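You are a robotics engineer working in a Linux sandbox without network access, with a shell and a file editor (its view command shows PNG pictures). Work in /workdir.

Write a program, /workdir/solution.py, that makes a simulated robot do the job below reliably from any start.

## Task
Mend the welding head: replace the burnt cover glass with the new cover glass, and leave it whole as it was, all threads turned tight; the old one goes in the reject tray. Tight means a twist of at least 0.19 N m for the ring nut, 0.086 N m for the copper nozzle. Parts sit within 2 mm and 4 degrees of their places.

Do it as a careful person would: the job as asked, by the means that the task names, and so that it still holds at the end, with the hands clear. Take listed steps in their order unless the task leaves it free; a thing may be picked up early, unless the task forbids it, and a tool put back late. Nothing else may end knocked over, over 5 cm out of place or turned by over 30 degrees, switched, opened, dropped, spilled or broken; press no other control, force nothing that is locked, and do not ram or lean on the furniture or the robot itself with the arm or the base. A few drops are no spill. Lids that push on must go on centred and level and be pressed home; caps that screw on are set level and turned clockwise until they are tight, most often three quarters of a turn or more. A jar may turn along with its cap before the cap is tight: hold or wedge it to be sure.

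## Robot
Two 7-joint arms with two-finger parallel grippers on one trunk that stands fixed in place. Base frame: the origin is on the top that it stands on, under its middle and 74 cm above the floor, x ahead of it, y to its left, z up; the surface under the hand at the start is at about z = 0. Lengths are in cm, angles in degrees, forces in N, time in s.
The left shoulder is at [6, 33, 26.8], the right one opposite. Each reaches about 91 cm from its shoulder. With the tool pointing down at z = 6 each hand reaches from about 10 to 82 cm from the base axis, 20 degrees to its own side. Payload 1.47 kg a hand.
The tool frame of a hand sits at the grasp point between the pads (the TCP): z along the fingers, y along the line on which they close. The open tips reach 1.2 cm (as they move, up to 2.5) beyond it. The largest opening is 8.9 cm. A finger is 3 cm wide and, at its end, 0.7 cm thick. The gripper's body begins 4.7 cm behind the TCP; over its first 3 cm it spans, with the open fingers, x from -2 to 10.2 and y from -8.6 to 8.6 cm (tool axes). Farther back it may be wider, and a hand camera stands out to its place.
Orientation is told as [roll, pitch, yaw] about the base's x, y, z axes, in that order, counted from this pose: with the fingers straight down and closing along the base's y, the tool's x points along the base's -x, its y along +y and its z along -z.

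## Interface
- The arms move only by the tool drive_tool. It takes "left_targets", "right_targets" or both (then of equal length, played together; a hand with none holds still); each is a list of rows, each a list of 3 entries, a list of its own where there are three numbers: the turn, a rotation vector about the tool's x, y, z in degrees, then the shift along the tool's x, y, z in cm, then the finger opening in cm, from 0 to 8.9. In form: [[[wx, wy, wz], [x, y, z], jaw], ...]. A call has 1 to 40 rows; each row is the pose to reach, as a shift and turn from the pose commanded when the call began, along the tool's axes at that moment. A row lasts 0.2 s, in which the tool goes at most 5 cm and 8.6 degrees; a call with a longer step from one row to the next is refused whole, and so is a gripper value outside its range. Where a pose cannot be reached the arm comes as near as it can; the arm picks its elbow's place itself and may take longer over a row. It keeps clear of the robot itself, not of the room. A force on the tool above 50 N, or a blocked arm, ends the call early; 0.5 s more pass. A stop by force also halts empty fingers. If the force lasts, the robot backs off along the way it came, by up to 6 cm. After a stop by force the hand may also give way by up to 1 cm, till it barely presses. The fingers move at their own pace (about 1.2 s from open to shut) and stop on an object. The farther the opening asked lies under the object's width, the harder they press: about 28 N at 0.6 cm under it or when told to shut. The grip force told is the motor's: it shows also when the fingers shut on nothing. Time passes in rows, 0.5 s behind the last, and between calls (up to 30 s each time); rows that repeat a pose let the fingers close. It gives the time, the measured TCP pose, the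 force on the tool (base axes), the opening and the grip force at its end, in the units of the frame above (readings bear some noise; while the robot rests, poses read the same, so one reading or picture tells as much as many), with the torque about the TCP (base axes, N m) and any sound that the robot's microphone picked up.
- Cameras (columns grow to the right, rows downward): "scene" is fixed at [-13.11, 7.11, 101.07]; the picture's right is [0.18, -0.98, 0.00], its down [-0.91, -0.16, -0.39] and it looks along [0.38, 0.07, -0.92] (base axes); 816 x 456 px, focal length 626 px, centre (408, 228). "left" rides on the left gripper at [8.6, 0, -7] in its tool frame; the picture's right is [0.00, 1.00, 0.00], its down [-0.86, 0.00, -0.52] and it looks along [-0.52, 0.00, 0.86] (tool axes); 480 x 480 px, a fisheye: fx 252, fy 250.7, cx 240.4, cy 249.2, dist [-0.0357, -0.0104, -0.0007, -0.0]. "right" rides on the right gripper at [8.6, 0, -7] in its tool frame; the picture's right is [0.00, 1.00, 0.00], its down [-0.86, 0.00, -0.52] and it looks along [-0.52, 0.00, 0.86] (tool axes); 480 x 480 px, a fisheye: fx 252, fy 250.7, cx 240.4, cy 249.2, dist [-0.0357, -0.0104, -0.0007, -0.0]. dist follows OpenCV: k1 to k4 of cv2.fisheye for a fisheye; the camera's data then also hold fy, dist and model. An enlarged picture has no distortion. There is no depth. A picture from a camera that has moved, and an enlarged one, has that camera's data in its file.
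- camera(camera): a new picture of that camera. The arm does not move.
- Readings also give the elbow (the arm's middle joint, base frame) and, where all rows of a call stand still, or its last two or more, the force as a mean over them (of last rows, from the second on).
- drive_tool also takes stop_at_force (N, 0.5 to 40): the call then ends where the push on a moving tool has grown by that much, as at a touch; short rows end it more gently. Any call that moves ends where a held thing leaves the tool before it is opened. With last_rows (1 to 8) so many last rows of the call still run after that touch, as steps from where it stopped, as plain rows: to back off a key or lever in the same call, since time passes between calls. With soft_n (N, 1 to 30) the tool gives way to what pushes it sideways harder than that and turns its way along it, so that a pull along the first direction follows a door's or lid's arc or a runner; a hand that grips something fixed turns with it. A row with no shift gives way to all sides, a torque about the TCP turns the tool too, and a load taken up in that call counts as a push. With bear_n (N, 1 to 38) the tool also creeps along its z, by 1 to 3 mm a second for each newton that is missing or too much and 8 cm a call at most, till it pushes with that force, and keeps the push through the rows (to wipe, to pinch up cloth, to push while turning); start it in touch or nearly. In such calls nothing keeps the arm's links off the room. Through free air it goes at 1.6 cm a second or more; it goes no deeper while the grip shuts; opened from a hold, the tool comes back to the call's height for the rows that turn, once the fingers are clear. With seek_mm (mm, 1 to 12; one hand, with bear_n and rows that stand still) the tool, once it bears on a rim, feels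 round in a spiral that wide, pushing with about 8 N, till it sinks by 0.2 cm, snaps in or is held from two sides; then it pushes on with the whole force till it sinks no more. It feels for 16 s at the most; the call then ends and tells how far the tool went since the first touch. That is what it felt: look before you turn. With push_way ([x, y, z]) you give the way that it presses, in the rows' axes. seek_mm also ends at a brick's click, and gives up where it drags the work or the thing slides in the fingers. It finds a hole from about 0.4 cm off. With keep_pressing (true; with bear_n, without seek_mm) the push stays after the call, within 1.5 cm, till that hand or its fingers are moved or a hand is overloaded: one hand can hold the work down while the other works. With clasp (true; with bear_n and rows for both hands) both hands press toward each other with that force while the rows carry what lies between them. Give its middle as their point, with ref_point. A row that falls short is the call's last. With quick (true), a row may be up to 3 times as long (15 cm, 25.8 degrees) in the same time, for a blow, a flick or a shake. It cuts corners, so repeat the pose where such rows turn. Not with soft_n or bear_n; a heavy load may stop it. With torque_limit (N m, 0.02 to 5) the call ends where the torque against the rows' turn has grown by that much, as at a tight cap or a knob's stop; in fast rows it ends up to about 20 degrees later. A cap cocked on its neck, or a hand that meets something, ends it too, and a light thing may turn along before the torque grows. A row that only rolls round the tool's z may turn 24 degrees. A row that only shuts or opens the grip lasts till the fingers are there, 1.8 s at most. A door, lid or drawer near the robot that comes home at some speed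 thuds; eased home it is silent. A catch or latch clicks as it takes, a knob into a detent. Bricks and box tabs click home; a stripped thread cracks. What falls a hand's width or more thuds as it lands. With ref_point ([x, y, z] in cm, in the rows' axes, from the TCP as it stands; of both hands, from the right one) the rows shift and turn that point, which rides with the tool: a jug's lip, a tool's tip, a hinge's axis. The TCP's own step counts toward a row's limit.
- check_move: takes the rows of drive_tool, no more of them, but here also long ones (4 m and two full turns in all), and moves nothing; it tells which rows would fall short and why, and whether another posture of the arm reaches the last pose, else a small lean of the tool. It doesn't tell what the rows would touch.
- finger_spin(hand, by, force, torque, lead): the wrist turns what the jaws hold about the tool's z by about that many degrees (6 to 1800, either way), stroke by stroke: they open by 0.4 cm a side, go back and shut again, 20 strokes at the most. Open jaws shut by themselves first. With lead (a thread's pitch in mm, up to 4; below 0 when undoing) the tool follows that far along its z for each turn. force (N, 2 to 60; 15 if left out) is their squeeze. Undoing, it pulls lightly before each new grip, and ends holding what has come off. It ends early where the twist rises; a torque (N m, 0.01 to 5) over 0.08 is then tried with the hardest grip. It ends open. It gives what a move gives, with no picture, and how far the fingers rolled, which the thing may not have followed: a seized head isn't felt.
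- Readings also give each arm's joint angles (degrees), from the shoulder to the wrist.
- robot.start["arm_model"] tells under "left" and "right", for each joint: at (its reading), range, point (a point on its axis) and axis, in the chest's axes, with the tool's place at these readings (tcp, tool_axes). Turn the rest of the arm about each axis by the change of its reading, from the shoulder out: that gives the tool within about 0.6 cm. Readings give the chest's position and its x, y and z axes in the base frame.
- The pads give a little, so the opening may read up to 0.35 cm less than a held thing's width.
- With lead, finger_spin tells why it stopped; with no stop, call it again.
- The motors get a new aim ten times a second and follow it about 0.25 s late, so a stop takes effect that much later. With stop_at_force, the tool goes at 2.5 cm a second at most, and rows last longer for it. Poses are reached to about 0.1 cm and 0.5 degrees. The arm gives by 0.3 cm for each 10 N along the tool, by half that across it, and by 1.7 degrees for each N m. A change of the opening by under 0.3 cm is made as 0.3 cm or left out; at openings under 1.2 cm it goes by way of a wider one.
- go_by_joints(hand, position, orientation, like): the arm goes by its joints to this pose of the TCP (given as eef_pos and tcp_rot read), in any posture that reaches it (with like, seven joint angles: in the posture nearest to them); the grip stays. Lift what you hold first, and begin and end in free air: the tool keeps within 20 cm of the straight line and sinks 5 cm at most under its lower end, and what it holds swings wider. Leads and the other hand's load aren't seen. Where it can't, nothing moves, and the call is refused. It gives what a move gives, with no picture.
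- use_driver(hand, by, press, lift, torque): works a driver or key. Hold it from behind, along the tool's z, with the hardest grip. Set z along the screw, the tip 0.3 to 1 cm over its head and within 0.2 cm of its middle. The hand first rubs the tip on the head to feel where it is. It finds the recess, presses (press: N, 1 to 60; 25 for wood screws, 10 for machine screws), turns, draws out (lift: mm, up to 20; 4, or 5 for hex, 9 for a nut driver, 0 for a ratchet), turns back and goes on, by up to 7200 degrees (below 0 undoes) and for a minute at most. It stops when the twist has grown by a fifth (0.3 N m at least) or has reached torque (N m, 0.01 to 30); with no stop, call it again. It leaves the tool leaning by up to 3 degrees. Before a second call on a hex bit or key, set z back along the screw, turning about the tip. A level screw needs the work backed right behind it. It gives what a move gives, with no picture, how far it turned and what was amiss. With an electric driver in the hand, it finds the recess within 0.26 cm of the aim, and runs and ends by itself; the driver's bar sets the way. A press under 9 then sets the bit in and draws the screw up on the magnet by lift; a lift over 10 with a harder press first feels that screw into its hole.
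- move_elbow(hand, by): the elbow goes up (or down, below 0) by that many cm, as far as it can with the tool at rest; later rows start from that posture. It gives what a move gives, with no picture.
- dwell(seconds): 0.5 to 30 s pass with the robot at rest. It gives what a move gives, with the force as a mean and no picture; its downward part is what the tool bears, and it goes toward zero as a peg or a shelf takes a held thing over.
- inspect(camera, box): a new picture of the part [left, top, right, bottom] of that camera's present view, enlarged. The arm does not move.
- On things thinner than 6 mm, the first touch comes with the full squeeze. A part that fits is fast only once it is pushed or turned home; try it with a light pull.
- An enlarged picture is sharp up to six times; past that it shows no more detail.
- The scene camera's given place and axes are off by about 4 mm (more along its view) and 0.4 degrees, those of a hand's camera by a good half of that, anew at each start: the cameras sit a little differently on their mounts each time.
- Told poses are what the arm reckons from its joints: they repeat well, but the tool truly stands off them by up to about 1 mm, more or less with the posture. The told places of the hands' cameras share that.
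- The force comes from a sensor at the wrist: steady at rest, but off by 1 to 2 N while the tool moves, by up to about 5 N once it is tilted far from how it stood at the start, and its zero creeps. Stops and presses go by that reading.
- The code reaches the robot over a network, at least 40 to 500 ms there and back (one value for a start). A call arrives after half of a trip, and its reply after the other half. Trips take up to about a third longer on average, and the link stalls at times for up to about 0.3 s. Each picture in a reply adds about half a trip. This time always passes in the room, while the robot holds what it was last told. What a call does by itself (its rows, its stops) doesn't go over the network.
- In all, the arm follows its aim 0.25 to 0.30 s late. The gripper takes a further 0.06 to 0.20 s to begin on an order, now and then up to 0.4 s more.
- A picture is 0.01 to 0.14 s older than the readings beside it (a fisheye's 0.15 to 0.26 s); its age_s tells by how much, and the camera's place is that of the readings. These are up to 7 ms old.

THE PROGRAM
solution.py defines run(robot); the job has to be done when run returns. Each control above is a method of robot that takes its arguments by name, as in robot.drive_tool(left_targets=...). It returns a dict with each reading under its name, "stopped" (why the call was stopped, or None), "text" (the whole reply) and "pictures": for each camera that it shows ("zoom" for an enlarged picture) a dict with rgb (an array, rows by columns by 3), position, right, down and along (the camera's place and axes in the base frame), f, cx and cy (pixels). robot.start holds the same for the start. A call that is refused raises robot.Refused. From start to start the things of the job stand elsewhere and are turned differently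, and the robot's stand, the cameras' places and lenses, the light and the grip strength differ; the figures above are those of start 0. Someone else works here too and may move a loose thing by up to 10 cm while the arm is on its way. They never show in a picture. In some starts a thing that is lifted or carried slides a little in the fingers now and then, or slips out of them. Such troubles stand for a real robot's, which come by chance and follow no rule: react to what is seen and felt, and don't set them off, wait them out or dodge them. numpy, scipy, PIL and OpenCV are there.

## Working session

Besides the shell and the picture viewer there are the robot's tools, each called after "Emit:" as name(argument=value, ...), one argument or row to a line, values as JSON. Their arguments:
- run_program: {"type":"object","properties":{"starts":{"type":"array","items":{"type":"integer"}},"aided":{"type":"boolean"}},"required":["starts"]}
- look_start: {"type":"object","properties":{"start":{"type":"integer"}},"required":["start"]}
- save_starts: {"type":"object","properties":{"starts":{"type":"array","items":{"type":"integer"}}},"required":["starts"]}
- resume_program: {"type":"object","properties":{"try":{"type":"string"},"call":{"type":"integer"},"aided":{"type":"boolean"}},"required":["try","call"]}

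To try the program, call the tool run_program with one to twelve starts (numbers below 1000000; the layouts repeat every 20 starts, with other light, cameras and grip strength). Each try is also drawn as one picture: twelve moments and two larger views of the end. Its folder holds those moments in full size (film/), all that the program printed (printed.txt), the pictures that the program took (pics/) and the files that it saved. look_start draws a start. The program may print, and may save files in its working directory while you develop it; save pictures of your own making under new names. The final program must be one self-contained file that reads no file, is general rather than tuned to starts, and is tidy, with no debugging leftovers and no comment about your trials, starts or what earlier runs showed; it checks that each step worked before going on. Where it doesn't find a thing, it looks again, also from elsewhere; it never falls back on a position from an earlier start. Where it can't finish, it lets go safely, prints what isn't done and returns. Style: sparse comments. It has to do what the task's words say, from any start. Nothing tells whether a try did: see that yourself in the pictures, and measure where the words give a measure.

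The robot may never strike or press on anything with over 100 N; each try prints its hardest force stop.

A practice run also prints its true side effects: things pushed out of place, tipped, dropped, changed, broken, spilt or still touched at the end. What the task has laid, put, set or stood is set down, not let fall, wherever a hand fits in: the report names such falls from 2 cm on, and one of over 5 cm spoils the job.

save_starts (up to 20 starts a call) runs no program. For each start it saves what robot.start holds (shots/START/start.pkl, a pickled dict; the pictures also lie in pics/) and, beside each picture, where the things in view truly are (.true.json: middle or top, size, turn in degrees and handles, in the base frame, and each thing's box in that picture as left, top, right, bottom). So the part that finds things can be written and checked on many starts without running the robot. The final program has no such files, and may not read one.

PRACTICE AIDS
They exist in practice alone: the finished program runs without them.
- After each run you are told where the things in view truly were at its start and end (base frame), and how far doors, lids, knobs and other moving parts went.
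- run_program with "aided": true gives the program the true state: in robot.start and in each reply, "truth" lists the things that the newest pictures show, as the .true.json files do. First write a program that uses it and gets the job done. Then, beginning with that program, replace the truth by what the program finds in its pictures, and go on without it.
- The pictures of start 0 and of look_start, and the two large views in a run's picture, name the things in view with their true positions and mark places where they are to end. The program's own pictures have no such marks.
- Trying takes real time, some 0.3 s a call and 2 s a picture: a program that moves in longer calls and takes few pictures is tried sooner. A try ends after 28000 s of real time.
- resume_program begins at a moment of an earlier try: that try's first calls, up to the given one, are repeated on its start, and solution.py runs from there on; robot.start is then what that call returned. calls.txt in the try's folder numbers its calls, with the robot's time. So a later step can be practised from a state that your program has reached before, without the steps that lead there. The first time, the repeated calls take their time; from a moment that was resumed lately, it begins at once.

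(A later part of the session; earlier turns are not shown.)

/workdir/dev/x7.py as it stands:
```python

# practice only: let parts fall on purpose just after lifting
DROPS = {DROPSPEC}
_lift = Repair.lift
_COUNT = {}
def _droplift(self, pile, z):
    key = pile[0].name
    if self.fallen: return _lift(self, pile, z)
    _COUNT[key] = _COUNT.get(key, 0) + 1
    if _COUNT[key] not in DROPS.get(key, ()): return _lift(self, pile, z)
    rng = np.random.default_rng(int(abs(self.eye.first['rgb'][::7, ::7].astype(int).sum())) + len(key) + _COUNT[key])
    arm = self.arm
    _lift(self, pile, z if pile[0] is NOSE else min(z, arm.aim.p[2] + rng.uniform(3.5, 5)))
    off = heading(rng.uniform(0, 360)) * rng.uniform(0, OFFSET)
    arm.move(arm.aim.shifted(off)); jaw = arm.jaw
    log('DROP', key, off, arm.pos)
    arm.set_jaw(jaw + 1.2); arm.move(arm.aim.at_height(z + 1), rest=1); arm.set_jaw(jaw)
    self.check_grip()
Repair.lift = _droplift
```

```bash
cd /workdir && sed -n 420,800p dev/main.py
```

```text
# ---------------------------------------------------------------- bench

def grid(xs, ys, z):
    return np.stack(np.meshgrid(xs, ys, [float(z)], indexing="ij"), -1)[:, :, 0]


def column(centre, radius, top):
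    return at(centre, top) + np.concatenate([ROUND[::3] * radius, ROUND[::9] * radius / 2])


def block(centre, xs, ys, top):
    return at(centre, 0) + grid(*(np.linspace(a, b, int((b - a) / 1.2) + 2) for a, b in (xs, ys)), top).reshape(-1, 3)


class Bench:
    """What stands about, as points that carry the height of the thing's top."""

    GRID = grid(np.arange(-5, 70), np.arange(-40, 55), 0)

    def __init__(self):
        self.head = self.tray = self.tray_axes = None
        self.places = {}
        self.things = {
            "mast": np.concatenate([column((0, 0), 5, 5), block((0, 0), (-12, 7.4), (-3.2, 3.2), 10.6)]
                                   + [column((x, 0), 1.9, 100) for x in (0, -3, -6)]),
            "arms": np.concatenate([column(centre, 5.7, 40) for centre in SHOULDER.values()])}

    def add_part(self, part, foot, axis=UP):
        self.places[part] = foot
        ends = [foot + axis * along for along in (-part.stand, (part.height - part.stand) / 2, part.height)]
        bulge = part.width / 2 * np.hypot(*axis[:2])
        ends = ends[-1:] if bulge < 0.3 else ends
        self.things[part.name] = np.concatenate([column(end, part.width / 2, end[2] + bulge) for end in ends])

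    def add_head(self, nozzle):
        self.head = nozzle
        for part in (BURNT, GAS, SEAL, NOSE):
            self.add_part(part, at(nozzle, part.home))
        self.things["head"] = np.concatenate([
            block(nozzle, (-5.6, 9.7), (-7.4, 7.4), PLATE), block(nozzle, (-4.2, 4.6), (-4.9, 4.9), BODY),
            block(nozzle, (4.6, 12), (-1.8, 1.8), 4.9), block(nozzle, (-2, 2), (-6.5, -4.9), 3.6),
            column(nozzle, 2.1, 8.5)])
        self.things["wall"] = grid([nozzle[0] + 42], np.arange(-60, 60, 3), 100).reshape(-1, 3)

    def add_leaflet(self, view):
        """The leaflet is pale, stands beyond the head and leans back from its front edge."""
        light = view.rgb[..., 1]
        pale = (abs(view.tints[0] + 0.02) < 0.06) & (light > 0.9 * np.median(light[view.tints[0] > 0.08]))
        mask = (view.sample(pale, self.GRID) > 0.5) & (self.GRID[..., 0] > self.things["head"][:, 0].max() - 2)
        mask = ndimage.binary_opening(ndimage.binary_closing(mask, np.ones((3, 3))), np.ones((2, 7)))
        depth = np.cumsum(np.maximum.accumulate(mask, axis=0), axis=0)
        points = (self.GRID + np.minimum(2 * depth, 27)[..., None] * UP)[::2, ::2].reshape(-1, 3)
        self.things["leaflet"] = points[points[:, 2] > 0]

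    def add_tray(self, view):
        """Fit the tray's rectangle over yellow and off the bare table; False if it is not in view."""
        points = grid(np.arange(-10, 65, 0.4), np.arange(-45, 50, 0.4), 2.0)
        score = view.sample((view.tints[2] > 0.2) & (view.tints[1] < 0.2), points) - view.bare(points)
        around, fits = grid(*[np.linspace(-7.2, 7.2, 37)] * 2, 0), []
        for angle in range(0, 180, 6):
            inside = (abs(around @ turn(UP * angle)) <= (5.6, 4.6, 0)).all(-1)
            cover = cv2.filter2D(score, -1, inside / inside.sum())
            fits.append((cover.max(), angle, cover.argmax()))
        cover, angle, index = max(fits)
        if cover < 0.55:
            return False
        self.tray, self.tray_axes = at(points.reshape(-1, 3)[index], TRAY_FLOOR), turn(UP * angle)
        rim = block((0, 0), (-5.6, 5.6), (-4.6, 4.6), 2.5)
        self.things["tray"] = rim[(abs(rim[:, :2]) > (5.5, 4.5)).any(1)] @ self.tray_axes.T + at(self.tray, 0)
        return True

    def floor(self, point):
        """The height of the top under this point."""
        x, y, _ = point - self.head
        if -4.2 < x < 4.6 and abs(y) < 4.9:
            return BODY
        if -5.6 < x < 9.7 and abs(y) < 7.4:
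            return PLATE
        in_tray = self.tray is not None and (abs((point - self.tray) @ self.tray_axes)[:2] < (5.6, 4.6)).all()
        return TRAY_FLOOR if in_tray else TABLE

    def skyline(self):
        """The height over which the hand is clear of the work."""
        return max(10.6, self.places[NOSE][2] + NOSE.height) if NOSE.name in self.things else 10.6

    def distance(self, name, point):
        return np.hypot(*(self.things[name] - point).T[:2]).min(initial=np.inf)

    def clearance(self, pose, jaw, hang, spare=0.0):
        """The gap round the hand, leaving out what is within spare of its axis."""
        tops = np.concatenate(list(self.things.values()))
        levels = (0, 3, 7, 12, 18) if np.linalg.norm(pose.lean) > 12 else (18,)
        points = np.concatenate([np.minimum(tops, (np.inf, np.inf, pose.p[2] + level)) for level in levels])
        x, y, z = ((points - pose.p) @ pose.axes @ DOWN).T
        side = jaw / 2
        # The load, the fingers, the gripper's body and its camera.
        boxes = [(0, side, side, -hang),
                 (0, FINGER, side + 0.8, -TIP), (0, FINGER, side + 1.6, -1), (0, 1.9, side + 4.2, 1.8),
                 (0, 3.8, 6.5, 4.7), (4, 3, 2.5, 11), (-6.3, 4.3, 2.5, 4.7), (-5, 2, 1.5, 1.5)]
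        gaps = np.min([np.max([abs(x - middle) - long, abs(y) - wide, bottom - z, z - 34], axis=0)
                       for middle, long, wide, bottom in boxes], axis=0)
        return gaps[np.hypot(x, y) >= spare].min()

    def free_spots(self, view):
        """Places on the bare table with room for the hand, best first."""
        room = ndimage.distance_transform_edt(view.bare(self.GRID) > 0.5)
        spots = []
        for spot, free in zip(self.GRID[::2, ::2].reshape(-1, 3), room[::2, ::2].ravel()):
            if free >= 4 and 14 < spot[0] < 48 and -30 < spot[1] < self.head[1] and apart(spot, SHOULDER["right"]) > 21:
                crowding = sum(max(0, (5 if name in ("head", "tray") else 12) - self.distance(name, spot)) ** 2
                               for name in self.things)
                spots.append((crowding + 4 * max(0, 6 - free) + apart(spot, self.head) + 0.5 * spot[1], spot))
        return [spot for _, spot in sorted(spots, key=lambda entry: entry[0])]


# ---------------------------------------------------------------- the job

class Repair:
    LOOKOUTS = [Pose(point, 0) for point in ((25, 0, 36), (28, -16, 36), (27, 16, 36), (38, -6, 38), (20, -8, 26))]
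    LOOKOUTS += [Pose((20, -12, 30), -180), Pose((20, 12, 30), -180)]
    HUBS = [(x, y) for x in (17, 22, 28) for y in (-16, -6, 4, 14)]

    def __init__(self, robot):
        self.robot = robot
        self.arm = Arm(robot, "right")
        self.eye = Eye(robot, self.arm)
        self.bench = Bench()
        self.overview = self.stroke = None
        self.held, self.fallen = (), set()
        self.engaged = NUT_THREAD

    # ---- getting about

    @property
    def hang(self):
        """How far the fingertips or their load reach below the TCP."""
        return TIP if not self.held else 7.6 if NOSE in self.held else 3.5

    def plan(self, goal, *then):
        """A clear route to the goal from which the arm also reaches the poses after it."""
        start = self.arm.aim
        rise, drop = (pose.at_height(max(self.bench.skyline() + self.hang + 1.8, pose.p[2])) for pose in (start, goal))
        if apart(start.p, MAST) < 12:
            # The mast leans over its foot.
            rise = rise.shifted(3 * unit(at(start.p[:2] - MAST, 0)))
        routes = [[goal]]
        if apart(start.p, goal.p) > 2 or abs(start.yaw - goal.yaw) > 5:
            hubs = [at(hub, max(rise.p[2], drop.p[2])) for hub in self.HUBS]
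            routes = [[rise, drop, goal]]
            routes += [[rise, Pose(hub, start.yaw), Pose(hub, goal.yaw), drop, goal] for hub in hubs]

        def cost(route):
            track = path([start, *route], 2.5, 20, 20)
            gaps = [self.bench.clearance(pose, self.arm.opening, self.hang if self.held else 0) for pose in track]
            return len(track) + sum(30 * max(0, 1.5 - gap) + max(0, 3 - gap) for gap in gaps)

        return next((route for route in sorted(routes, key=cost)[:4] if self.arm.reaches(*route, *then)), None)

    def travel(self, goal, *then):
        if self.arm.is_contorted():
            self.rise(30)
            if self.arm.pos[2] > 25:
                self.arm.repose(self.LOOKOUTS[1].p, [50, -20, 0, 110, 0, 90, -130])
        route = self.plan(goal, *then)
        arrived = route is not None and self.arm.move(*route, rest=1)
        self.check_grip()
        if arrived:
            self.arm.true_up(goal)
        return arrived

    def yaws(self, point, step=15):
        """The yaws that the wrist allows over the point."""
        outward = bearing(point[:2] - SHOULDER["right"])
        return [yaw for yaw in range(-300, 120, step) if outward - 350 < yaw < outward - 10]

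    def hover(self, point, low, high, shun=()):
        """Go over the point, turned so that the hand fits when it comes down to the height low."""
        def cost(yaw):
            gap = self.bench.clearance(Pose(at(point, low), yaw), self.arm.opening + 0.8, 0, spare=2.8)
            habit = 250 * sum(abs(yaw - other) < 50 for other in shun) - 20 * (abs(yaw - self.arm.aim.yaw) < 5)
            return 400 * max(0, 0.8 - gap) + 60 * max(0, 2 - gap) + abs(yaw) + habit

        yaws = sorted(self.yaws(point), key=cost)[:10]
        # Close to a shoulder or the mast, the arm only gets down with its fingers leaning toward it.
        post = min([*SHOULDER.values(), MAST], key=lambda centre: apart(point, centre))
        inward = heading(bearing(point[:2] - post) + 90)
        for lean in (0, 5, 10, 15) if apart(point, post) < 21 else (0,):
            for yaw in yaws:
                poses = (Pose(at(point, z), yaw, lean * inward) for z in np.arange(high, 30))
                pose = next((pose for pose in poses if self.bench.clearance(pose, self.arm.opening, 0) > 0.5), None)
                if pose and self.travel(pose, pose.at_height(low - 0.5)):
                    return
        raise OutOfReach(f"the hand cannot get to {np.round(point[:2])}")

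    def over(self, point, z):
        """The hand as it is turned now, with its pads over the point."""
        aim = self.arm.aim
        return Pose(at(point - 2.2 * aim.axes[:, 2], z), aim.yaw, aim.lean)

    def rise(self, z):
        self.arm.move(self.arm.aim.at_height(max(z, self.arm.aim.p[2])), step=2.5, rest=1)
        self.arm.raise_elbow()

    # ---- finding things

    def views(self):
        """Wide pictures, from where the hand is and then from other places."""
        yield self.eye.wide()
        for lookout in self.LOOKOUTS:
            if self.travel(lookout):
                yield self.eye.wide()

    def look_over(self):
        self.travel(self.LOOKOUTS[0])
        self.overview = self.eye.wide()

    def is_bare(self, spot):
        return self.eye.wide().bare(np.concatenate([spot + ROUND * radius for radius in (1, 2, 3)])).mean() > 0.9

    def standing(self, view, part):
        """Where a close view shows the part standing, in the head or on some top; None if it does not."""
        bench = self.bench
        found = [match for match in view.matches(part, part.home) if apart(match.foot, bench.head) < 1]
        for floor in FLOORS:
            for under in (0, GAS.height) if part is SEAL else (0,):
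                found += [match for match in view.matches(part, floor + under + part.stand)
                          if bench.floor(match.foot) == floor and apart(match.foot, bench.head) > 2.5]
        best = min(found, key=lambda match: match.misfit, default=None)
        return best.foot if best and best.misfit < 0.08 else None

    def traces(self, view, part):
        """Where a wide view shows something of the part's size and colour, however it lies; likeliest first."""
        bench = self.bench
        known = np.array([bench.head + PLUG] + [place + UP * other.height / 2 for other, place in bench.places.items()
                                                if other is not part and other.name in bench.things])

        def solid(z):
            return [patch.middle for patch in view.patches(part, z)
                    if 1.9 < patch.length < 4.6 and patch.area > 0.28 * patch.length ** 2]

        spots = [spot for spot in solid(part.home + part.height / 2) if apart(spot, bench.head) < 1.5]
        for floor in FLOORS:
            level = floor + (5.3 if part is NOSE else 1.1)
            spots += [spot for spot in solid(level) if abs(bench.floor(spot) - floor) < 0.5]
        spots = [spot for spot in spots if apart(spot, (22, 0)) < 50 and bench.distance("leaflet", spot) > 1.5
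                 and all(apart(other, spot) > 1.6 for other in view.on_level(view.project(known), spot[2]))]
        return sorted(spots, key=lambda spot: apart(spot, bench.places.get(part, bench.head)))

    def examine(self, part, spot):
        """Look at the spot from several sides; gives the foot and axis of the part if it is there."""
        views, feet, yaws = [], [], []
        while len(yaws) < (6 if views else 2):
            high = 21 if part is NOSE else spot[2] + 7.5
            self.hover(spot, high - 2, high, yaws)
            yaws.append(self.arm.aim.yaw)
            view = self.eye.close(spot, 4.5)
            foot, patch = self.standing(view, part), view.patch_at(part, spot, 1)
            if foot is not None:
                if any(np.linalg.norm(foot - other) < 0.18 for other in feet + [at(self.bench.head, part.home)]):
                    return foot, UP
                feet.append(foot)
            if patch:
                spot = patch.middle
                for other in views:
                    misfit, foot, axis = fit_anyhow(part, [other, view], spot, self.bench.floor(spot))
                    if misfit < (0.07 if part is NOSE else 0.09):
                        return foot, axis
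                views.append(view)

    def locate(self, part):
        """Search the bench for the part; gives its foot and its axis."""
        tried = []
        for view in self.views():
            for spot in self.traces(view, part)[:8]:
                if all(np.linalg.norm(spot - other) > 2 for other in tried):
                    tried.append(spot)
                    with suppress(OutOfReach):
                        found = self.examine(part, spot)
                        if found:
                            self.bench.add_part(part, *found)
                            return found
        raise Trouble(f"the {part.name} is not to be found")

    def close_in(self, part):
        """Hover over the part and measure where its foot is, looking for it if it has gone."""
        def hover(place, shun=()):
            low = place[2] + part.grip - (GAS.height if part is SEAL and self.on_gas(place) else 0)
            self.hover(place, low, place[2] + part.height + (4.6 if part is NOSE else 6.5), shun)

        yaws = []
        while part not in self.fallen and len(yaws) < 2:
            place = self.bench.places[part]
            hover(place, yaws)
            foot = self.standing(self.eye.close(place + UP * part.height / 2), part)
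            if foot is not None:
                self.bench.add_part(part, foot)
                if np.linalg.norm(foot - place) < 1.2:
                    return foot
            yaws.append(self.arm.aim.yaw)
        foot = self.stand_up(part)
        hover(foot)
        return foot

    def on_gas(self, seal):
        under = GAS.home if apart(seal, self.bench.head) < 1.5 else self.bench.floor(seal) + GAS.stand
        return seal[2] > under + GAS.height / 2

    def find_tray(self):
        if not any(self.bench.add_tray(view) for view in self.views()):
            raise Trouble("the reject tray is not to be seen")

    def find_glass(self):
        for view in self.views():
            for spot in self.traces(view, GLASS):
                return self.bench.add_part(GLASS, at(spot, self.bench.floor(spot)))
        raise Trouble("the new glass is not to be seen")

    def find_head(self):
        for view in self.views():
            # The leaflet beyond the head has pictures of the nozzle.
            seen = [match.foot for match in view.matches(NOSE, NOSE.home)
                    if match.misfit < 0.22 and view.shows_shield(match.foot)]
            if seen:
                self.bench.add_head(min(seen, key=lambda foot: foot[0]))
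                self.bench.add_leaflet(view)
                if self.sight_head():
                    return
        raise Trouble("the welding head is not to be seen")

    def sight_head(self):
        """See the nozzle from several sides, which also tells how the camera sits on the hand."""
        head, seen = self.bench.head, []
        for height, yaw in ((27, -30), (21.5, -30), (21.5, 55), (27, 55), (24, 10), (24, -70)):
            if self.travel(Pose(at(head + (0.5, -2.5, 0), height), yaw)):
                view = self.eye.close(head + UP * NOSE.height / 2)
                seen += [(view, match) for match in view.matches(NOSE, NOSE.home)[:1] if match.misfit < 0.08]
            if len(seen) == 3:
                self.bench.add_head(self.eye.calibrate(NOSE, seen))
                return True
        return False

    def survey(self):
        Arm(self.robot, "left").park()
        self.arm.move(self.LOOKOUTS[0].at_height(self.arm.aim.p[2]), rest=1)
        self.find_head()
        self.look_over()
        self.find_tray()
        self.find_glass()

    # ---- the ring nut

    def nut_pose(self, yaw, z=NUT_GRIP):
        return Pose(at(self.bench.head, z), yaw)

    def find_stroke(self):
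        """The widest run of yaws (first, middle, last) through which the open hand can turn round the nut."""
        stroke = (0, 0, 0)
        for middle in (0, -200, 55, -120):
            route = self.plan(self.nut_pose(middle, 21.5), self.nut_pose(middle))
            ends = [middle, middle]
            for side, step, most in ((0, -11.25, 102), (1, 11.25, 57)) if route else ():
                while abs(ends[side] + step - middle) < most:
                    pose = self.nut_pose(ends[side] + step)
                    if self.bench.clearance(pose, NUT_JAW, 0, spare=2.8) < 0.5:
                        break
                    if not self.arm.reaches(*route, self.nut_pose(middle), pose):
                        break
                    ends[side] += step
            stroke = max(stroke, (ends[0], middle, ends[1]), key=np.ptp)
            if np.ptp(stroke) >= 78:
                break
        if np.ptp(stroke) < 20:
            raise Trouble("there is no room to turn the ring nut")
        return stroke

    def go_over_nut(self, z):
        self.stroke = self.stroke or self.find_stroke()
        if not self.travel(self.nut_pose(self.stroke[1], z), self.nut_pose(self.stroke[1])):
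            raise Mishap("the hand did not get to the head")
```

```bash
cd /workdir && sed -n 800,1200p dev/main.py
```

```text
    def nut_height(self):
        return NUT_LOOSE - NUT_PITCH * np.clip(self.engaged, 0, NUT_THREAD) / 360

    def regrip_nut(self, yaw):
        self.release(NUT_JAW)
        self.arm.true_up(self.nut_pose(self.arm.aim.yaw, self.arm.aim.p[2]))
        self.arm.move(self.nut_pose(self.arm.aim.yaw, self.nut_height()), self.nut_pose(yaw, self.nut_height()))
        self.squeeze(NOSE)

    def screw(self, yaw, **options):
        """Turn the gripped nut to this yaw, following its thread; False if the turn ended early."""
        start = self.arm.aim
        end = self.nut_pose(yaw, start.p[2] + NUT_PITCH * (yaw - start.yaw) / 360)
        count = max(1, int(np.ceil(abs(yaw - start.yaw) / 22.6)))
        free = self.arm.play([start.toward(end, (i + 1) / count) for i in range(count)], **options)
        self.engaged -= self.arm.aim.yaw - start.yaw
        return free

    def undo_nut(self):
        """Unscrew the ring nut and lift the nose off by it."""
        self.arm.set_jaw(NUT_JAW)
        self.go_over_nut(21.5)
        first, middle, last = self.stroke
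        self.arm.move(self.nut_pose(middle, 17.5), step=2.5)
        if not self.arm.move(self.nut_pose(middle, self.nut_height()), step=0.5, stop_at_force=8):
            raise Mishap("the hand met something on its way to the ring nut")
        while self.engaged > -NUT_THREAD:
            self.regrip_nut(first)
            if not self.screw(last) and self.arm.aim.yaw < first + 10:
                raise Mishap("the ring nut does not turn")
            if self.engaged < 0 and self.arm.move(self.arm.aim.shifted(UP * 0.8), step=0.1, stop_at_force=6):
                self.engaged = 0
                self.arm.move(self.nut_pose(middle, self.arm.aim.p[2]))
                return self.lift((NOSE,), 20.5)
        raise Trouble("the ring nut does not come off")

    def tighten_nut(self):
        first, middle, last = self.stroke
        self.held = ()
        while self.screw(first, torque_limit=0.15) or not self.arm.stopped:
            if self.engaged > NUT_THREAD + 720 or self.arm.aim.yaw > last - 5:
                self.engaged = 0
                raise Mishap("the ring nut does not catch its thread")
            self.regrip_nut(last)
        if self.engaged < NUT_THREAD - 280:
            raise Mishap("the ring nut jams on its thread")
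        self.engaged = NUT_THREAD
        self.release(NUT_JAW)
        zero = self.arm.twist
        self.regrip_nut(self.arm.aim.yaw + 22.5 * max(0, (last - self.arm.aim.yaw) // 22.5))
        most, turned = 0.0, True
        for _ in range(60):
            if not turned or self.arm.aim.yaw - 3 < first:
                self.regrip_nut(last)
            turned = self.screw(self.arm.aim.yaw - 3)
            most = max(most, self.arm.twist - zero)
            if most > NUT_TWIST:
                break
        self.release(NUT_JAW)
        self.arm.move(self.nut_pose(middle))
        self.rise(21.5)
        if most < 0.22:
            raise Trouble("the ring nut does not get tight")

    # ---- carrying

    def holds(self):
        return self.arm.opening > self.arm.jaw + 0.2

    def lose(self, parts):
        self.fallen.update(parts)
        self.bench.places.update({part: at(self.arm.pos, 0) for part in parts})
        raise Mishap(f"the {parts[0].name} slipped out of the fingers")

    def check_grip(self):
        if self.held and not self.holds():
            self.lose(self.held)

    def squeeze(self, part, width=None):
        width = width or part.width
        self.arm.set_jaw(width - 0.65)
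        if not width - 0.4 < self.arm.opening < width + 0.3:
            self.arm.set_jaw(width + 1.2)
            raise Mishap(f"the {part.name} is not between the fingers")

    def release(self, jaw=None):
        self.arm.set_jaw(jaw or self.held[0].width + 1.2)
        self.held = ()

    def lift(self, pile, z):
        self.held = pile
        for part in pile:
            self.bench.things.pop(part.name, None)
        self.rise(z)
        self.check_grip()

    def pick(self, pile, foot):
        """Take the pile of parts from under the hovering hand."""
        base, high = pile[0], self.arm.aim.p[2]
        grip = self.over(self.bench.head if apart(foot, self.bench.head) < 0.22 else foot, foot[2] + base.grip)
        self.arm.move(grip.at_height(high), grip.at_height(min(high, grip.p[2] + 3.5)), step=2.5)
        if not self.arm.move(grip, step=0.5, stop_at_force=6):
            raise Mishap(f"the hand met something on its way to the {base.name}")
        self.squeeze(base)
        self.lift(pile, high)

    def in_hand(self):
        """How far the load has shifted in the fingers."""
        base, top = self.held[0], self.held[-1]
        under = sum(part.height for part in self.held[:-1])
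        foot = self.arm.pos + UP * (under - base.grip - (NOSE_SAG if base is NOSE else 0))
        spread = (0.1, 0.1, 0.6) + ((0.7, 0.7) if base is NOSE else (3, 3))
        view = self.eye.close(foot + UP * top.height / 2)
        wall = foot - UP * under / 2 + base.width / 2 * ROUND[ROUND @ self.arm.axes[:, 0] > 0.75]
        if base is not top and view.sample(base.colour(*view.tints), wall).mean() < 0.15:
            self.held = (top,)
            self.lose((base,))
        found = view.matches(top, foot[2], spread, foot)
        if not found or found[0].misfit > 0.08:
            return np.zeros(3)
        shift = found[0].foot - foot + under * (UP - turn(found[0].lean) @ UP)
        if np.linalg.norm(found[0].lean) > 5 or base is NOSE and np.hypot(*shift[:2]) > 0.3:
            raise Mishap(f"the {base.name} sits askew in the fingers")
        closing = self.arm.axes[:, 1]
        return shift * UP if base is NOSE else shift - closing * (shift @ closing)

    def touch_down(self, goal, depth):
        """Lower the load onto what is under it, at most depth below the goal; gives how far above that it bears."""
        self.arm.move(goal.at_height(self.arm.aim.p[2]), rest=1)
        if self.arm.move(goal.at_height(min(goal.p[2] + 1.3, self.arm.aim.p[2])), step=1.5, stop_at_force=6):
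            self.arm.move(goal.shifted(-UP * depth), step=0.2, stop_at_force=4)
        self.check_grip()
        return self.arm.pos[2] - goal.p[2]

    def insert(self, z):
        """Put the load home in the head, with the TCP at the height z."""
        goal = self.over(self.bench.head, z).shifted(-self.in_hand())
        gap = self.touch_down(goal, 0.7)
        if 0.3 < gap < 3:
            self.arm.seek(4)
            gap = self.arm.pos[2] - goal.p[2]
        # A glass that is in the mouth of its seat slides home as it is let go.
        if not -0.5 < gap < (0.75 if GLASS in self.held else 0.35):
            raise Mishap(f"the {self.held[0].name} does not go home")

    def leave(self, foot, within):
        """Let go of the pile that stands with its foot here, and see that it does."""
        pile = self.held
        self.release()
        for part in pile:
            self.bench.places[part] = foot
            foot = foot + UP * part.height
        self.confirm(pile[-1], within)

    def confirm(self, part, within):
        place = self.bench.places[part]
        self.rise(place[2] + part.height + 4.6)
        if np.linalg.norm(self.close_in(part) - place) > within:
            raise Mishap(f"the {part.name} is not where it was put")

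    def set_down(self, foot):
        base = self.held[0]
        if self.touch_down(self.over(foot, foot[2] + base.grip), 1.2) > 1.0:
            raise Mishap(f"something is in the way of the {base.name}")
        self.leave(foot, 0.8)

    def lay_aside(self):
        base = self.held[0]
        for _ in range(3):
            for _ in range(4):
                for spot in self.bench.free_spots(self.overview)[:1]:
                    with suppress(OutOfReach):
                        self.hover(spot, base.stand + base.grip, 21 if base is NOSE else 13)
                        if self.is_bare(spot):
                            return self.set_down(at(spot, base.stand))
                    self.bench.things[f"something at {spot}"] = column(spot, 2, 2.5)
            self.look_over()
        raise Trouble(f"there is no room to put the {base.name} down")

    def discard(self):
        for _ in range(4):
            tray = self.bench.tray
            self.hover(tray, TRAY_FLOOR + BURNT.grip, 15)
            self.find_tray()
            if apart(self.bench.tray, self.arm.pos) < 1.5:
                return self.set_down(self.bench.tray)
        raise Trouble("the reject tray does not stay in place")

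    def check_tray(self):
        """The burnt glass or the tray may have been moved meanwhile."""
        self.arm.set_jaw(BURNT.width + 1.2)
        self.look_over()
        self.find_tray()
        seen = any(self.bench.floor(spot) == TRAY_FLOOR for spot in self.traces(self.overview, BURNT))
        if not seen and self.bench.floor(self.close_in(BURNT)) != TRAY_FLOOR:
            self.bring((BURNT,), self.discard)

    def fit(self):
        base = self.held[0]
        low = base.home + base.grip
        self.hover(self.bench.head, low, low + 3.2)
        self.insert(low)
        self.leave(at(self.bench.head, base.home), 0.22)

    def close_head(self):
        self.go_over_nut(20)
        self.insert(NUT_LOOSE)
        self.bench.add_part(NOSE, self.bench.head)
        self.tighten_nut()
        self.confirm(NOSE, 0.3)

    # ---- fallen parts

    def holds_on(self, part, foot, axis):
        """Ways to grip a fallen part, best first: the pose, the width, and the swing and pitch to set it down with.

        A pitch of the hand stands it up or, if it is upside down, lays it on its side. Where that does not fit,
        it is only carried into the open. It is always laid with its top to the camera's side of the unswung hand.
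        """
        middle = foot + axis * (NUT_WAIST if part is NOSE else part.height / 2)
        floor, holds = self.bench.floor(middle), []
        for yaw, pitch, top in product(self.yaws(middle, 5), (PITCHES[0], 0), (axis, -axis)[:2 - (part.stand > 0)]):
            axes = pitched(middle, yaw, pitch).axes
            across, tilt = top @ axes[:, 1], np.degrees(np.arctan2(-top @ heading(yaw), top[2]))
            if abs(across) < 0.12:
                width = part.width
                ends = [(abs(rest), 180 * (rest < 0), wrapped(pitch + tilt - rest)) for rest in (0, 90, -90, 180)]
            elif abs(across) > 0.97 and pitch == 0 and part is not NOSE:
                width, ends = part.height + part.stand, [(90, 90 * np.sign(across), 0)]
            else:
                continue
            # The part sits toward the corner of the pads that is lowest when it has least room under it.
            aside = 0 if pitch == 0 else 0.5 if abs(top[2]) > 0.7 else -0.9
            corner = -TIP * axes[2, 2] + FINGER * abs(axes[2, 0])
            z = max(middle[2] + 1.3, floor + 0.15 + corner, (foot + axis * part.height)[2] - 4.3)
            side = middle - aside * axes[:, 0]
            pose = pitched(side + axes[:, 2] * (z - side[2]) / axes[2, 2], yaw, pitch)
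            gap = min(self.bench.clearance(pose, width + 1.2, -TIP), 1.5)
            holds += [(rest + 300 * max(0, 0.2 - gap) - 10 * gap + 30 * abs(across), pose, width, swing, end)
                      for rest, swing, end in ends if PITCHES[0] - 4 < end < (30 if swing else PITCHES[1] + 4)]
        return [hold[1:] for hold in sorted(holds, key=lambda hold: hold[0])]

    def take_fallen(self, part, foot, axis):
        """Pick the part up; gives the swing and pitch to set it down with."""
        self.bench.things.pop(part.name)
        for pose, width, swing, pitch in self.holds_on(part, foot, axis)[:25]:
            high = pose.at_height(pose.p[2] + 7)
            self.arm.set_jaw(width + (2.6 if part is NOSE else 1.2))
            if self.travel(high, pose):
                self.arm.move(pose.shifted(UP * 3), step=1.5, stop_at_force=6)
                if not self.arm.move(pose, step=0.2, stop_at_force=4):
                    self.arm.move(self.arm.aim.shifted(UP * 0.3), rest=1)
                if self.arm.pos[2] > pose.p[2] + 1.2:
                    self.rise(high.p[2])
                    self.arm.move(Pose(self.arm.aim.p, high.yaw))
                    continue
                self.squeeze(part, width)
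                self.lift((part,), high.p[2])
                self.arm.move(Pose(high.p, high.yaw))
                return swing, pitch
        raise Trouble(f"the {part.name} lies out of reach")

    def set_down_turned(self, swing, pitch):
        """Set the load down where the hand has room to pitch both ways."""
        jaw = self.held[0].width + 1.2
        spots = self.bench.free_spots(self.overview)[::2] + [at(self.arm.pos, 0)]
        for spot, yaw in ((spot, yaw) for spot in spots for yaw in self.yaws(spot, 20)):
            turns = [pitched(at(spot, 3), yaw, angle) for angle in PITCHES]
            swung = min(self.yaws(spot, 5), key=lambda other: abs(wrapped(other - yaw - swing)))
            goal = pitched(at(spot, 6 if NOSE in self.held else 4), swung, pitch)
            if all(self.bench.clearance(pose, jaw, self.hang) > 1.5 for pose in [*turns, goal]) \
                    and self.travel(Pose(at(spot, 14), swung), goal.at_height(14), goal.at_height(2.3), *turns):
                self.touch_down(goal, goal.p[2] - 1.8)
                self.bench.places[self.held[0]] = spot
                self.release(self.arm.jaw + 1.85)
                self.rise(14)
                return self.arm.move(Pose(self.arm.aim.p, swung))
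        raise Trouble(f"there is no room to turn the {self.held[0].name} over")

    def stand_up(self, part):
        """Find the part, wherever and however it lies, and get it to stand upright."""
        for _ in range(7):
            self.arm.set_jaw(part.width + 1.2)
            foot, axis = self.locate(part)
            if part.stand == 0 and axis[2] < 0:
                foot, axis = foot + axis * part.height, -axis
            if axis[2] > 0.99:
                self.bench.add_part(part, foot)
                self.fallen -= {GAS, SEAL} if part is SEAL and self.on_gas(foot) else {part}
                return foot
            self.fallen.add(part)
            self.look_over()
            try:
                self.set_down_turned(*self.take_fallen(part, foot, axis))
            except Mishap as mishap:
                print("Trying again:", mishap)
                self.back_off(part)
        raise Trouble(f"the {part.name} cannot be stood up")

    # ---- the whole job

    def bring(self, pile, put):
        """Take the pile from wherever it stands and put it; start over if that goes wrong."""
        base, top = pile[0], pile[-1]
        for _ in range(6):
            try:
                if self.held:
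                    self.lay_aside()
                self.arm.set_jaw(base.width + 1.2)
                foot = self.close_in(top)
                if base is NOSE and apart(foot, self.bench.head) < 1:
                    self.undo_nut()
                elif base is top or self.on_gas(foot):
                    self.pick(pile, foot - UP * sum(part.height for part in pile[:-1]))
                else:
                    if apart(foot, self.bench.head) < 4:
                        self.bring((top,), self.lay_aside)
                    for part in pile if put == self.fit else (base,):
                        self.bring((part,), put)
                    return
                return put()
            except Mishap as mishap:
                print("Trying again:", mishap)
                self.back_off(base)
        raise Trouble(f"the {base.name} could not be put in its place")

    def back_off(self, part):
        if not (self.held and self.holds()):
            self.release(max(self.arm.jaw, part.width + 1.2))
        self.rise(self.bench.skyline() + self.hang + 1.8)

    def let_go(self):
        """Put down whatever is held, on a free spot if there is one, and draw clear."""
        try:
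            if self.held:
                self.back_off(self.held[0])
            if self.held:
                self.lay_aside()
        except (Trouble, self.robot.Refused):
            if self.held:
                self.arm.move(self.arm.aim.at_height(2), step=0.3, stop_at_force=4)
        self.release(min(self.arm.opening + 1.2, 8.9))
        self.rise(30)

    def run(self):
        steps = [("find the head, the tray and the new glass", self.survey),
                 ("take the nose off", lambda: self.bring((NOSE,), self.lay_aside)),
                 ("take the rings out", lambda: self.bring((GAS, SEAL), self.lay_aside)),
                 ("put the burnt glass in the tray", lambda: self.bring((BURNT,), self.discard)),
                 ("fit the new glass", lambda: self.bring((GLASS,), self.fit)),
                 ("put the rings back", lambda: self.bring((GAS, SEAL), self.fit)),
                 ("screw the nose on tight", lambda: self.bring((NOSE,), self.close_head)),
                 ("see that the burnt glass is still in the tray", self.check_tray)]
        for index, (_, step) in enumerate(steps):
            try:
                step()
            except (Trouble, self.robot.Refused) as trouble:
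                print(f"Stopped: {trouble}. Not done: " + "; ".join(name for name, _ in steps[index:]))
                return self.let_go()
        self.rise(30)
        print("The cover glass is replaced and the ring nut is tight.")


def run(robot):
    Repair(robot).run()
```

```bash
cd /workdir && grep -n "take_fallen\|set_down_turned\|PRINT\|> bring\|> lay_aside\|set_down (" runs/049_start31/log.txt | cut -c1-200; echo; cat dev/dbg.py; cat dev/mk.sh dev/mk7.sh; ls runs/049_start31; grep -n "" runs/049_start31/calls.txt | sed -n 190,232p | cut -c1-120
```

```text
33:> bring ((nose), g)
93:> lay_aside ()
106:> set_down ([ 29.  -16.    6.6])
127:> bring ((gas ring, seal ring), g)
144:PRINT Trying again: the gas ring slipped out of the fingers
169:> take_fallen (seal ring, [26.83  9.51 10.73], [ 0.08 -0.12 -0.99])
185:< take_fallen  = (0, 59.82)
186:> set_down_turned (0, 59.82)
212:< set_down_turned  = True
232:> take_fallen (seal ring, [ 43.56 -22.51   0.89], [-0.01  0.   -1.  ])
242:< take_fallen  = (0, 68.38)
243:> set_down_turned (0, 68.38)
262:< set_down_turned  = True
283:> bring ((gas ring), g)
313:PRINT Trying again: the gas ring slipped out of the fingers
345:> take_fallen (gas ring, [ 42.46 -13.54   1.01], [ 0.01  0.01 -1.  ])
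357:< take_fallen  = (0, 68.68)
358:> set_down_turned (0, 68.68)
375:< set_down_turned  = True
395:> take_fallen (gas ring, [ 44.  -22.    1.5], [-0.49  0.87 -0.03])
404:< take_fallen  = (0, 69.48)
405:> set_down_turned (0, 69.48)
406:PRINT Stopped: there is no room to turn the gas ring over. Not done: take the rings out; put the burnt glass in the tray; fit the new glass; put the rings back; screw the nose on tight; see that t
411:> lay_aside ()
419:> set_down ([17.   0.   0.6])
454:PRINT t 440.1 calls 250



# ================================================================ dev logging
import pickle, time as _time
_LOG = open('log.txt', 'w'); _STATE = {'truth': {}, 'clock': 0, 'n': 0}; _SHOTS = []
def log(*a):
    _LOG.write(" ".join(map(str, a)) + "\n"); _LOG.flush()
def _fmt(v):
    if isinstance(v, Part): return v.name
    if isinstance(v, View): return 'view'
    if isinstance(v, Match): return f'Match({np.round(v.foot,2)}, lean {np.round(v.lean[:2],1)}, misfit {v.misfit:.3f})'
    if isinstance(v, Pose): return f'Pose({np.round(v.p,2)},{v.yaw:.0f})'
    if isinstance(v, np.ndarray): return str(np.round(v, 2))
    if isinstance(v, (tuple, list)): return '(' + ', '.join(_fmt(x) for x in v[:8]) + ')'
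    if isinstance(v, float): return f'{v:.2f}'
    return getattr(v,'__name__',str(v)[:60])
class _Spy:
    def __init__(s, robot): s._r = robot; s.start = robot.start; s.Refused = robot.Refused; s._see(robot.start)
    def _see(s, r):
        _STATE['clock'] = r.get('clock', _STATE['clock'])
        for t in r.get('truth') or []:
            if 'centre' in t and t['name'] not in ('leaflet', 'bench bin'):
                new = (t['centre'], t['tilt'], t['yaw']); old = _STATE['truth'].get(t['name'])
                if old is None or np.abs(np.subtract(old[0], new[0])).max() > 0.01 or old[1] != new[1] or (t['name'] == 'ring nut' and old[2] != new[2] and _STATE.get('fine')):
                    log('        *', t['name'], t['centre'], 'tilt', t['tilt'], 'yaw', t['yaw']); _STATE['truth'][t['name']] = new
    def __getattr__(s, name):
        def call(**kw):
            _STATE['n'] += 1
            r = getattr(s._r, name)(**kw); k = 'left' if 'left_targets' in kw else 'right'
            ex = ' / '.join(l for l in r['text'].split('\n') if not l.startswith(('left_', 'right_', 'chest', 'clock', 'head pan', 'truth')) and 'joints allow' not in l)
            if name == 'drive_tool':
                log(f"    [{_STATE['n']}] t={r['clock']} n={len(kw[k+'_targets'])} p={r[k+'_eef_pos']} rpy={r[k+'_tcp_rot']} F={r[k+'_force']} T={r[k+'_ft_torque'][2]} o={r[k+'_opening']} g={r[k+'_grasp_force']} J={[round(j) for j in r[k+'_joint angles']]}", ex[:170])
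            elif name == 'check_move':
                if 'fall short' in r['text']: log(f"    [{_STATE['n']}] check:", ex[:150])
            else:
                log(f"    [{_STATE['n']}] {name}", ex[:60] + str(r.get('left_joint angles')) if name not in ('camera', 'inspect') else '')
            s._see(r)
            return r
        return call
def _wrap(cls, name, enter=True):
    f = getattr(cls, name)
    def g(self, *a, **k):
        if enter: log(f'> {name}', _fmt(a))
        out = f(self, *a, **k)
        if out is not None: log(f'< {name}', '' if enter else _fmt(a), '=', _fmt(out))
        return out
    setattr(cls, name, g)
for _n, _f in list(vars(Repair).items()):
    if callable(_f) and not _n.startswith('_') and _n not in ('nut_pose', 'views', 'plan', 'screw', 'squeeze', 'regrip_nut', 'rise', 'release', 'run', 'travel', 'over', 'holds', 'check_grip', 'nut_height', 'on_gas', 'standing', 'lift', 'confirm', 'yaws', 'holds_on'):
        _wrap(Repair, _n)
_wrap(Eye, 'calibrate', False)
def _keep(view, **more):
    pic = dict(view.picture, rgb=cv2.imencode('.png', view.picture['rgb'])[1]); job = _STATE['job']
    with open('shots.pkl', 'ab') as f: pickle.dump(dict(pic=pic, call=_STATE['n'], mount=job.eye.mount, balance=job.eye.balance, truth=dict(_STATE['truth']), pos=job.arm.pos, held=[p.name for p in job.held], **more), f)
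def _kept(name):
    f = getattr(Eye, name)
    def g(self, *a):
        v = f(self, *a); _keep(v, kind=name, args=a); return v
    setattr(Eye, name, g)
_kept('wide'); _kept('close')
_stand = Repair.standing
def _logstand(self, view, part):
    out = _stand(self, view, part); log('      standing', part.name, _fmt(out)); return out
Repair.standing = _logstand
_anyhow = fit_anyhow
def fit_anyhow(part, *a):
    out = _anyhow(part, *a); log('      anyhow', part.name, f'{out[0]:.3f}', _fmt(out[1:])); return out
_matches = View.matches
def _logmatches(self, part, z, *a, **k):
    out = _matches(self, part, z, *a, **k)
    if a: log('      matches', part.name, _fmt(out[:1]))
    return out
View.matches = _logmatches
_print = print
def print(*a):
    log('PRINT', *a); _print(*a)
_init = Repair.__init__
def _loginit(self, robot): _STATE['job'] = self; _init(self, robot)
Repair.__init__ = _loginit
_run = run
def run(robot):
    _run(_Spy(robot)); print('t', _STATE['clock'], 'calls', _STATE['n'])
#!/bin/sh
# mk.sh [dropspec]
cd /workdir
if [ -n "$1" ]; then (cat dev/main.py dev/dbg.py; sed "s/DROPSPEC/$1/" dev/x3.py) > solution.py; else cat dev/main.py dev/dbg.py > solution.py; fi
python3 -m py_compile solution.py && rm -rf __pycache__
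#!/bin/sh
cd /workdir
(cat dev/main.py dev/dbg.py; sed "s/DROPSPEC/$1/; s/OFFSET/$2/" dev/x7.py) > solution.py
python3 -m py_compile solution.py && rm -rf __pycache__
calls.txt
film
film.png
log.txt
pics
printed.txt
shots.pkl
solution.py
190:190 313.2 s drive_tool
191:191 313.4 s inspect
192:192 314.9 s check_move
193:193 320.5 s drive_tool
194:194 324.3 s drive_tool
195:195 324.6 s camera
196:196 325.3 s check_move
197:197 330.8 s drive_tool
198:198 335.6 s drive_tool
199:199 338.0 s drive_tool
200:200 341.8 s drive_tool
201:201 343.8 s drive_tool
202:202 345.4 s drive_tool
203:203 346.6 s move_elbow
204:204 348.0 s drive_tool
205:205 348.6 s check_move
206:206 354.2 s drive_tool
207:207 357.0 s drive_tool
208:208 359.8 s drive_tool
209:209 364.1 s drive_tool
210:210 368.5 s drive_tool
211:211 369.9 s drive_tool
212:212 372.0 s drive_tool
213:213 374.6 s drive_tool
214:214 374.9 s camera
215:215 375.4 s check_move
216:216 378.6 s drive_tool
217:217 379.0 s inspect
218:218 379.6 s check_move
219:219 383.0 s drive_tool
220:220 383.4 s inspect
221:221 384.4 s check_move
222:222 387.6 s drive_tool
223:223 387.9 s camera
224:224 388.5 s check_move
225:225 392.1 s drive_tool
226:226 394.5 s drive_tool
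227:227 398.4 s drive_tool
228:228 400.5 s drive_tool
229:229 402.1 s drive_tool
230:230 403.5 s drive_tool
231:231 405.4 s drive_tool
232:232 405.8 s check_move
```

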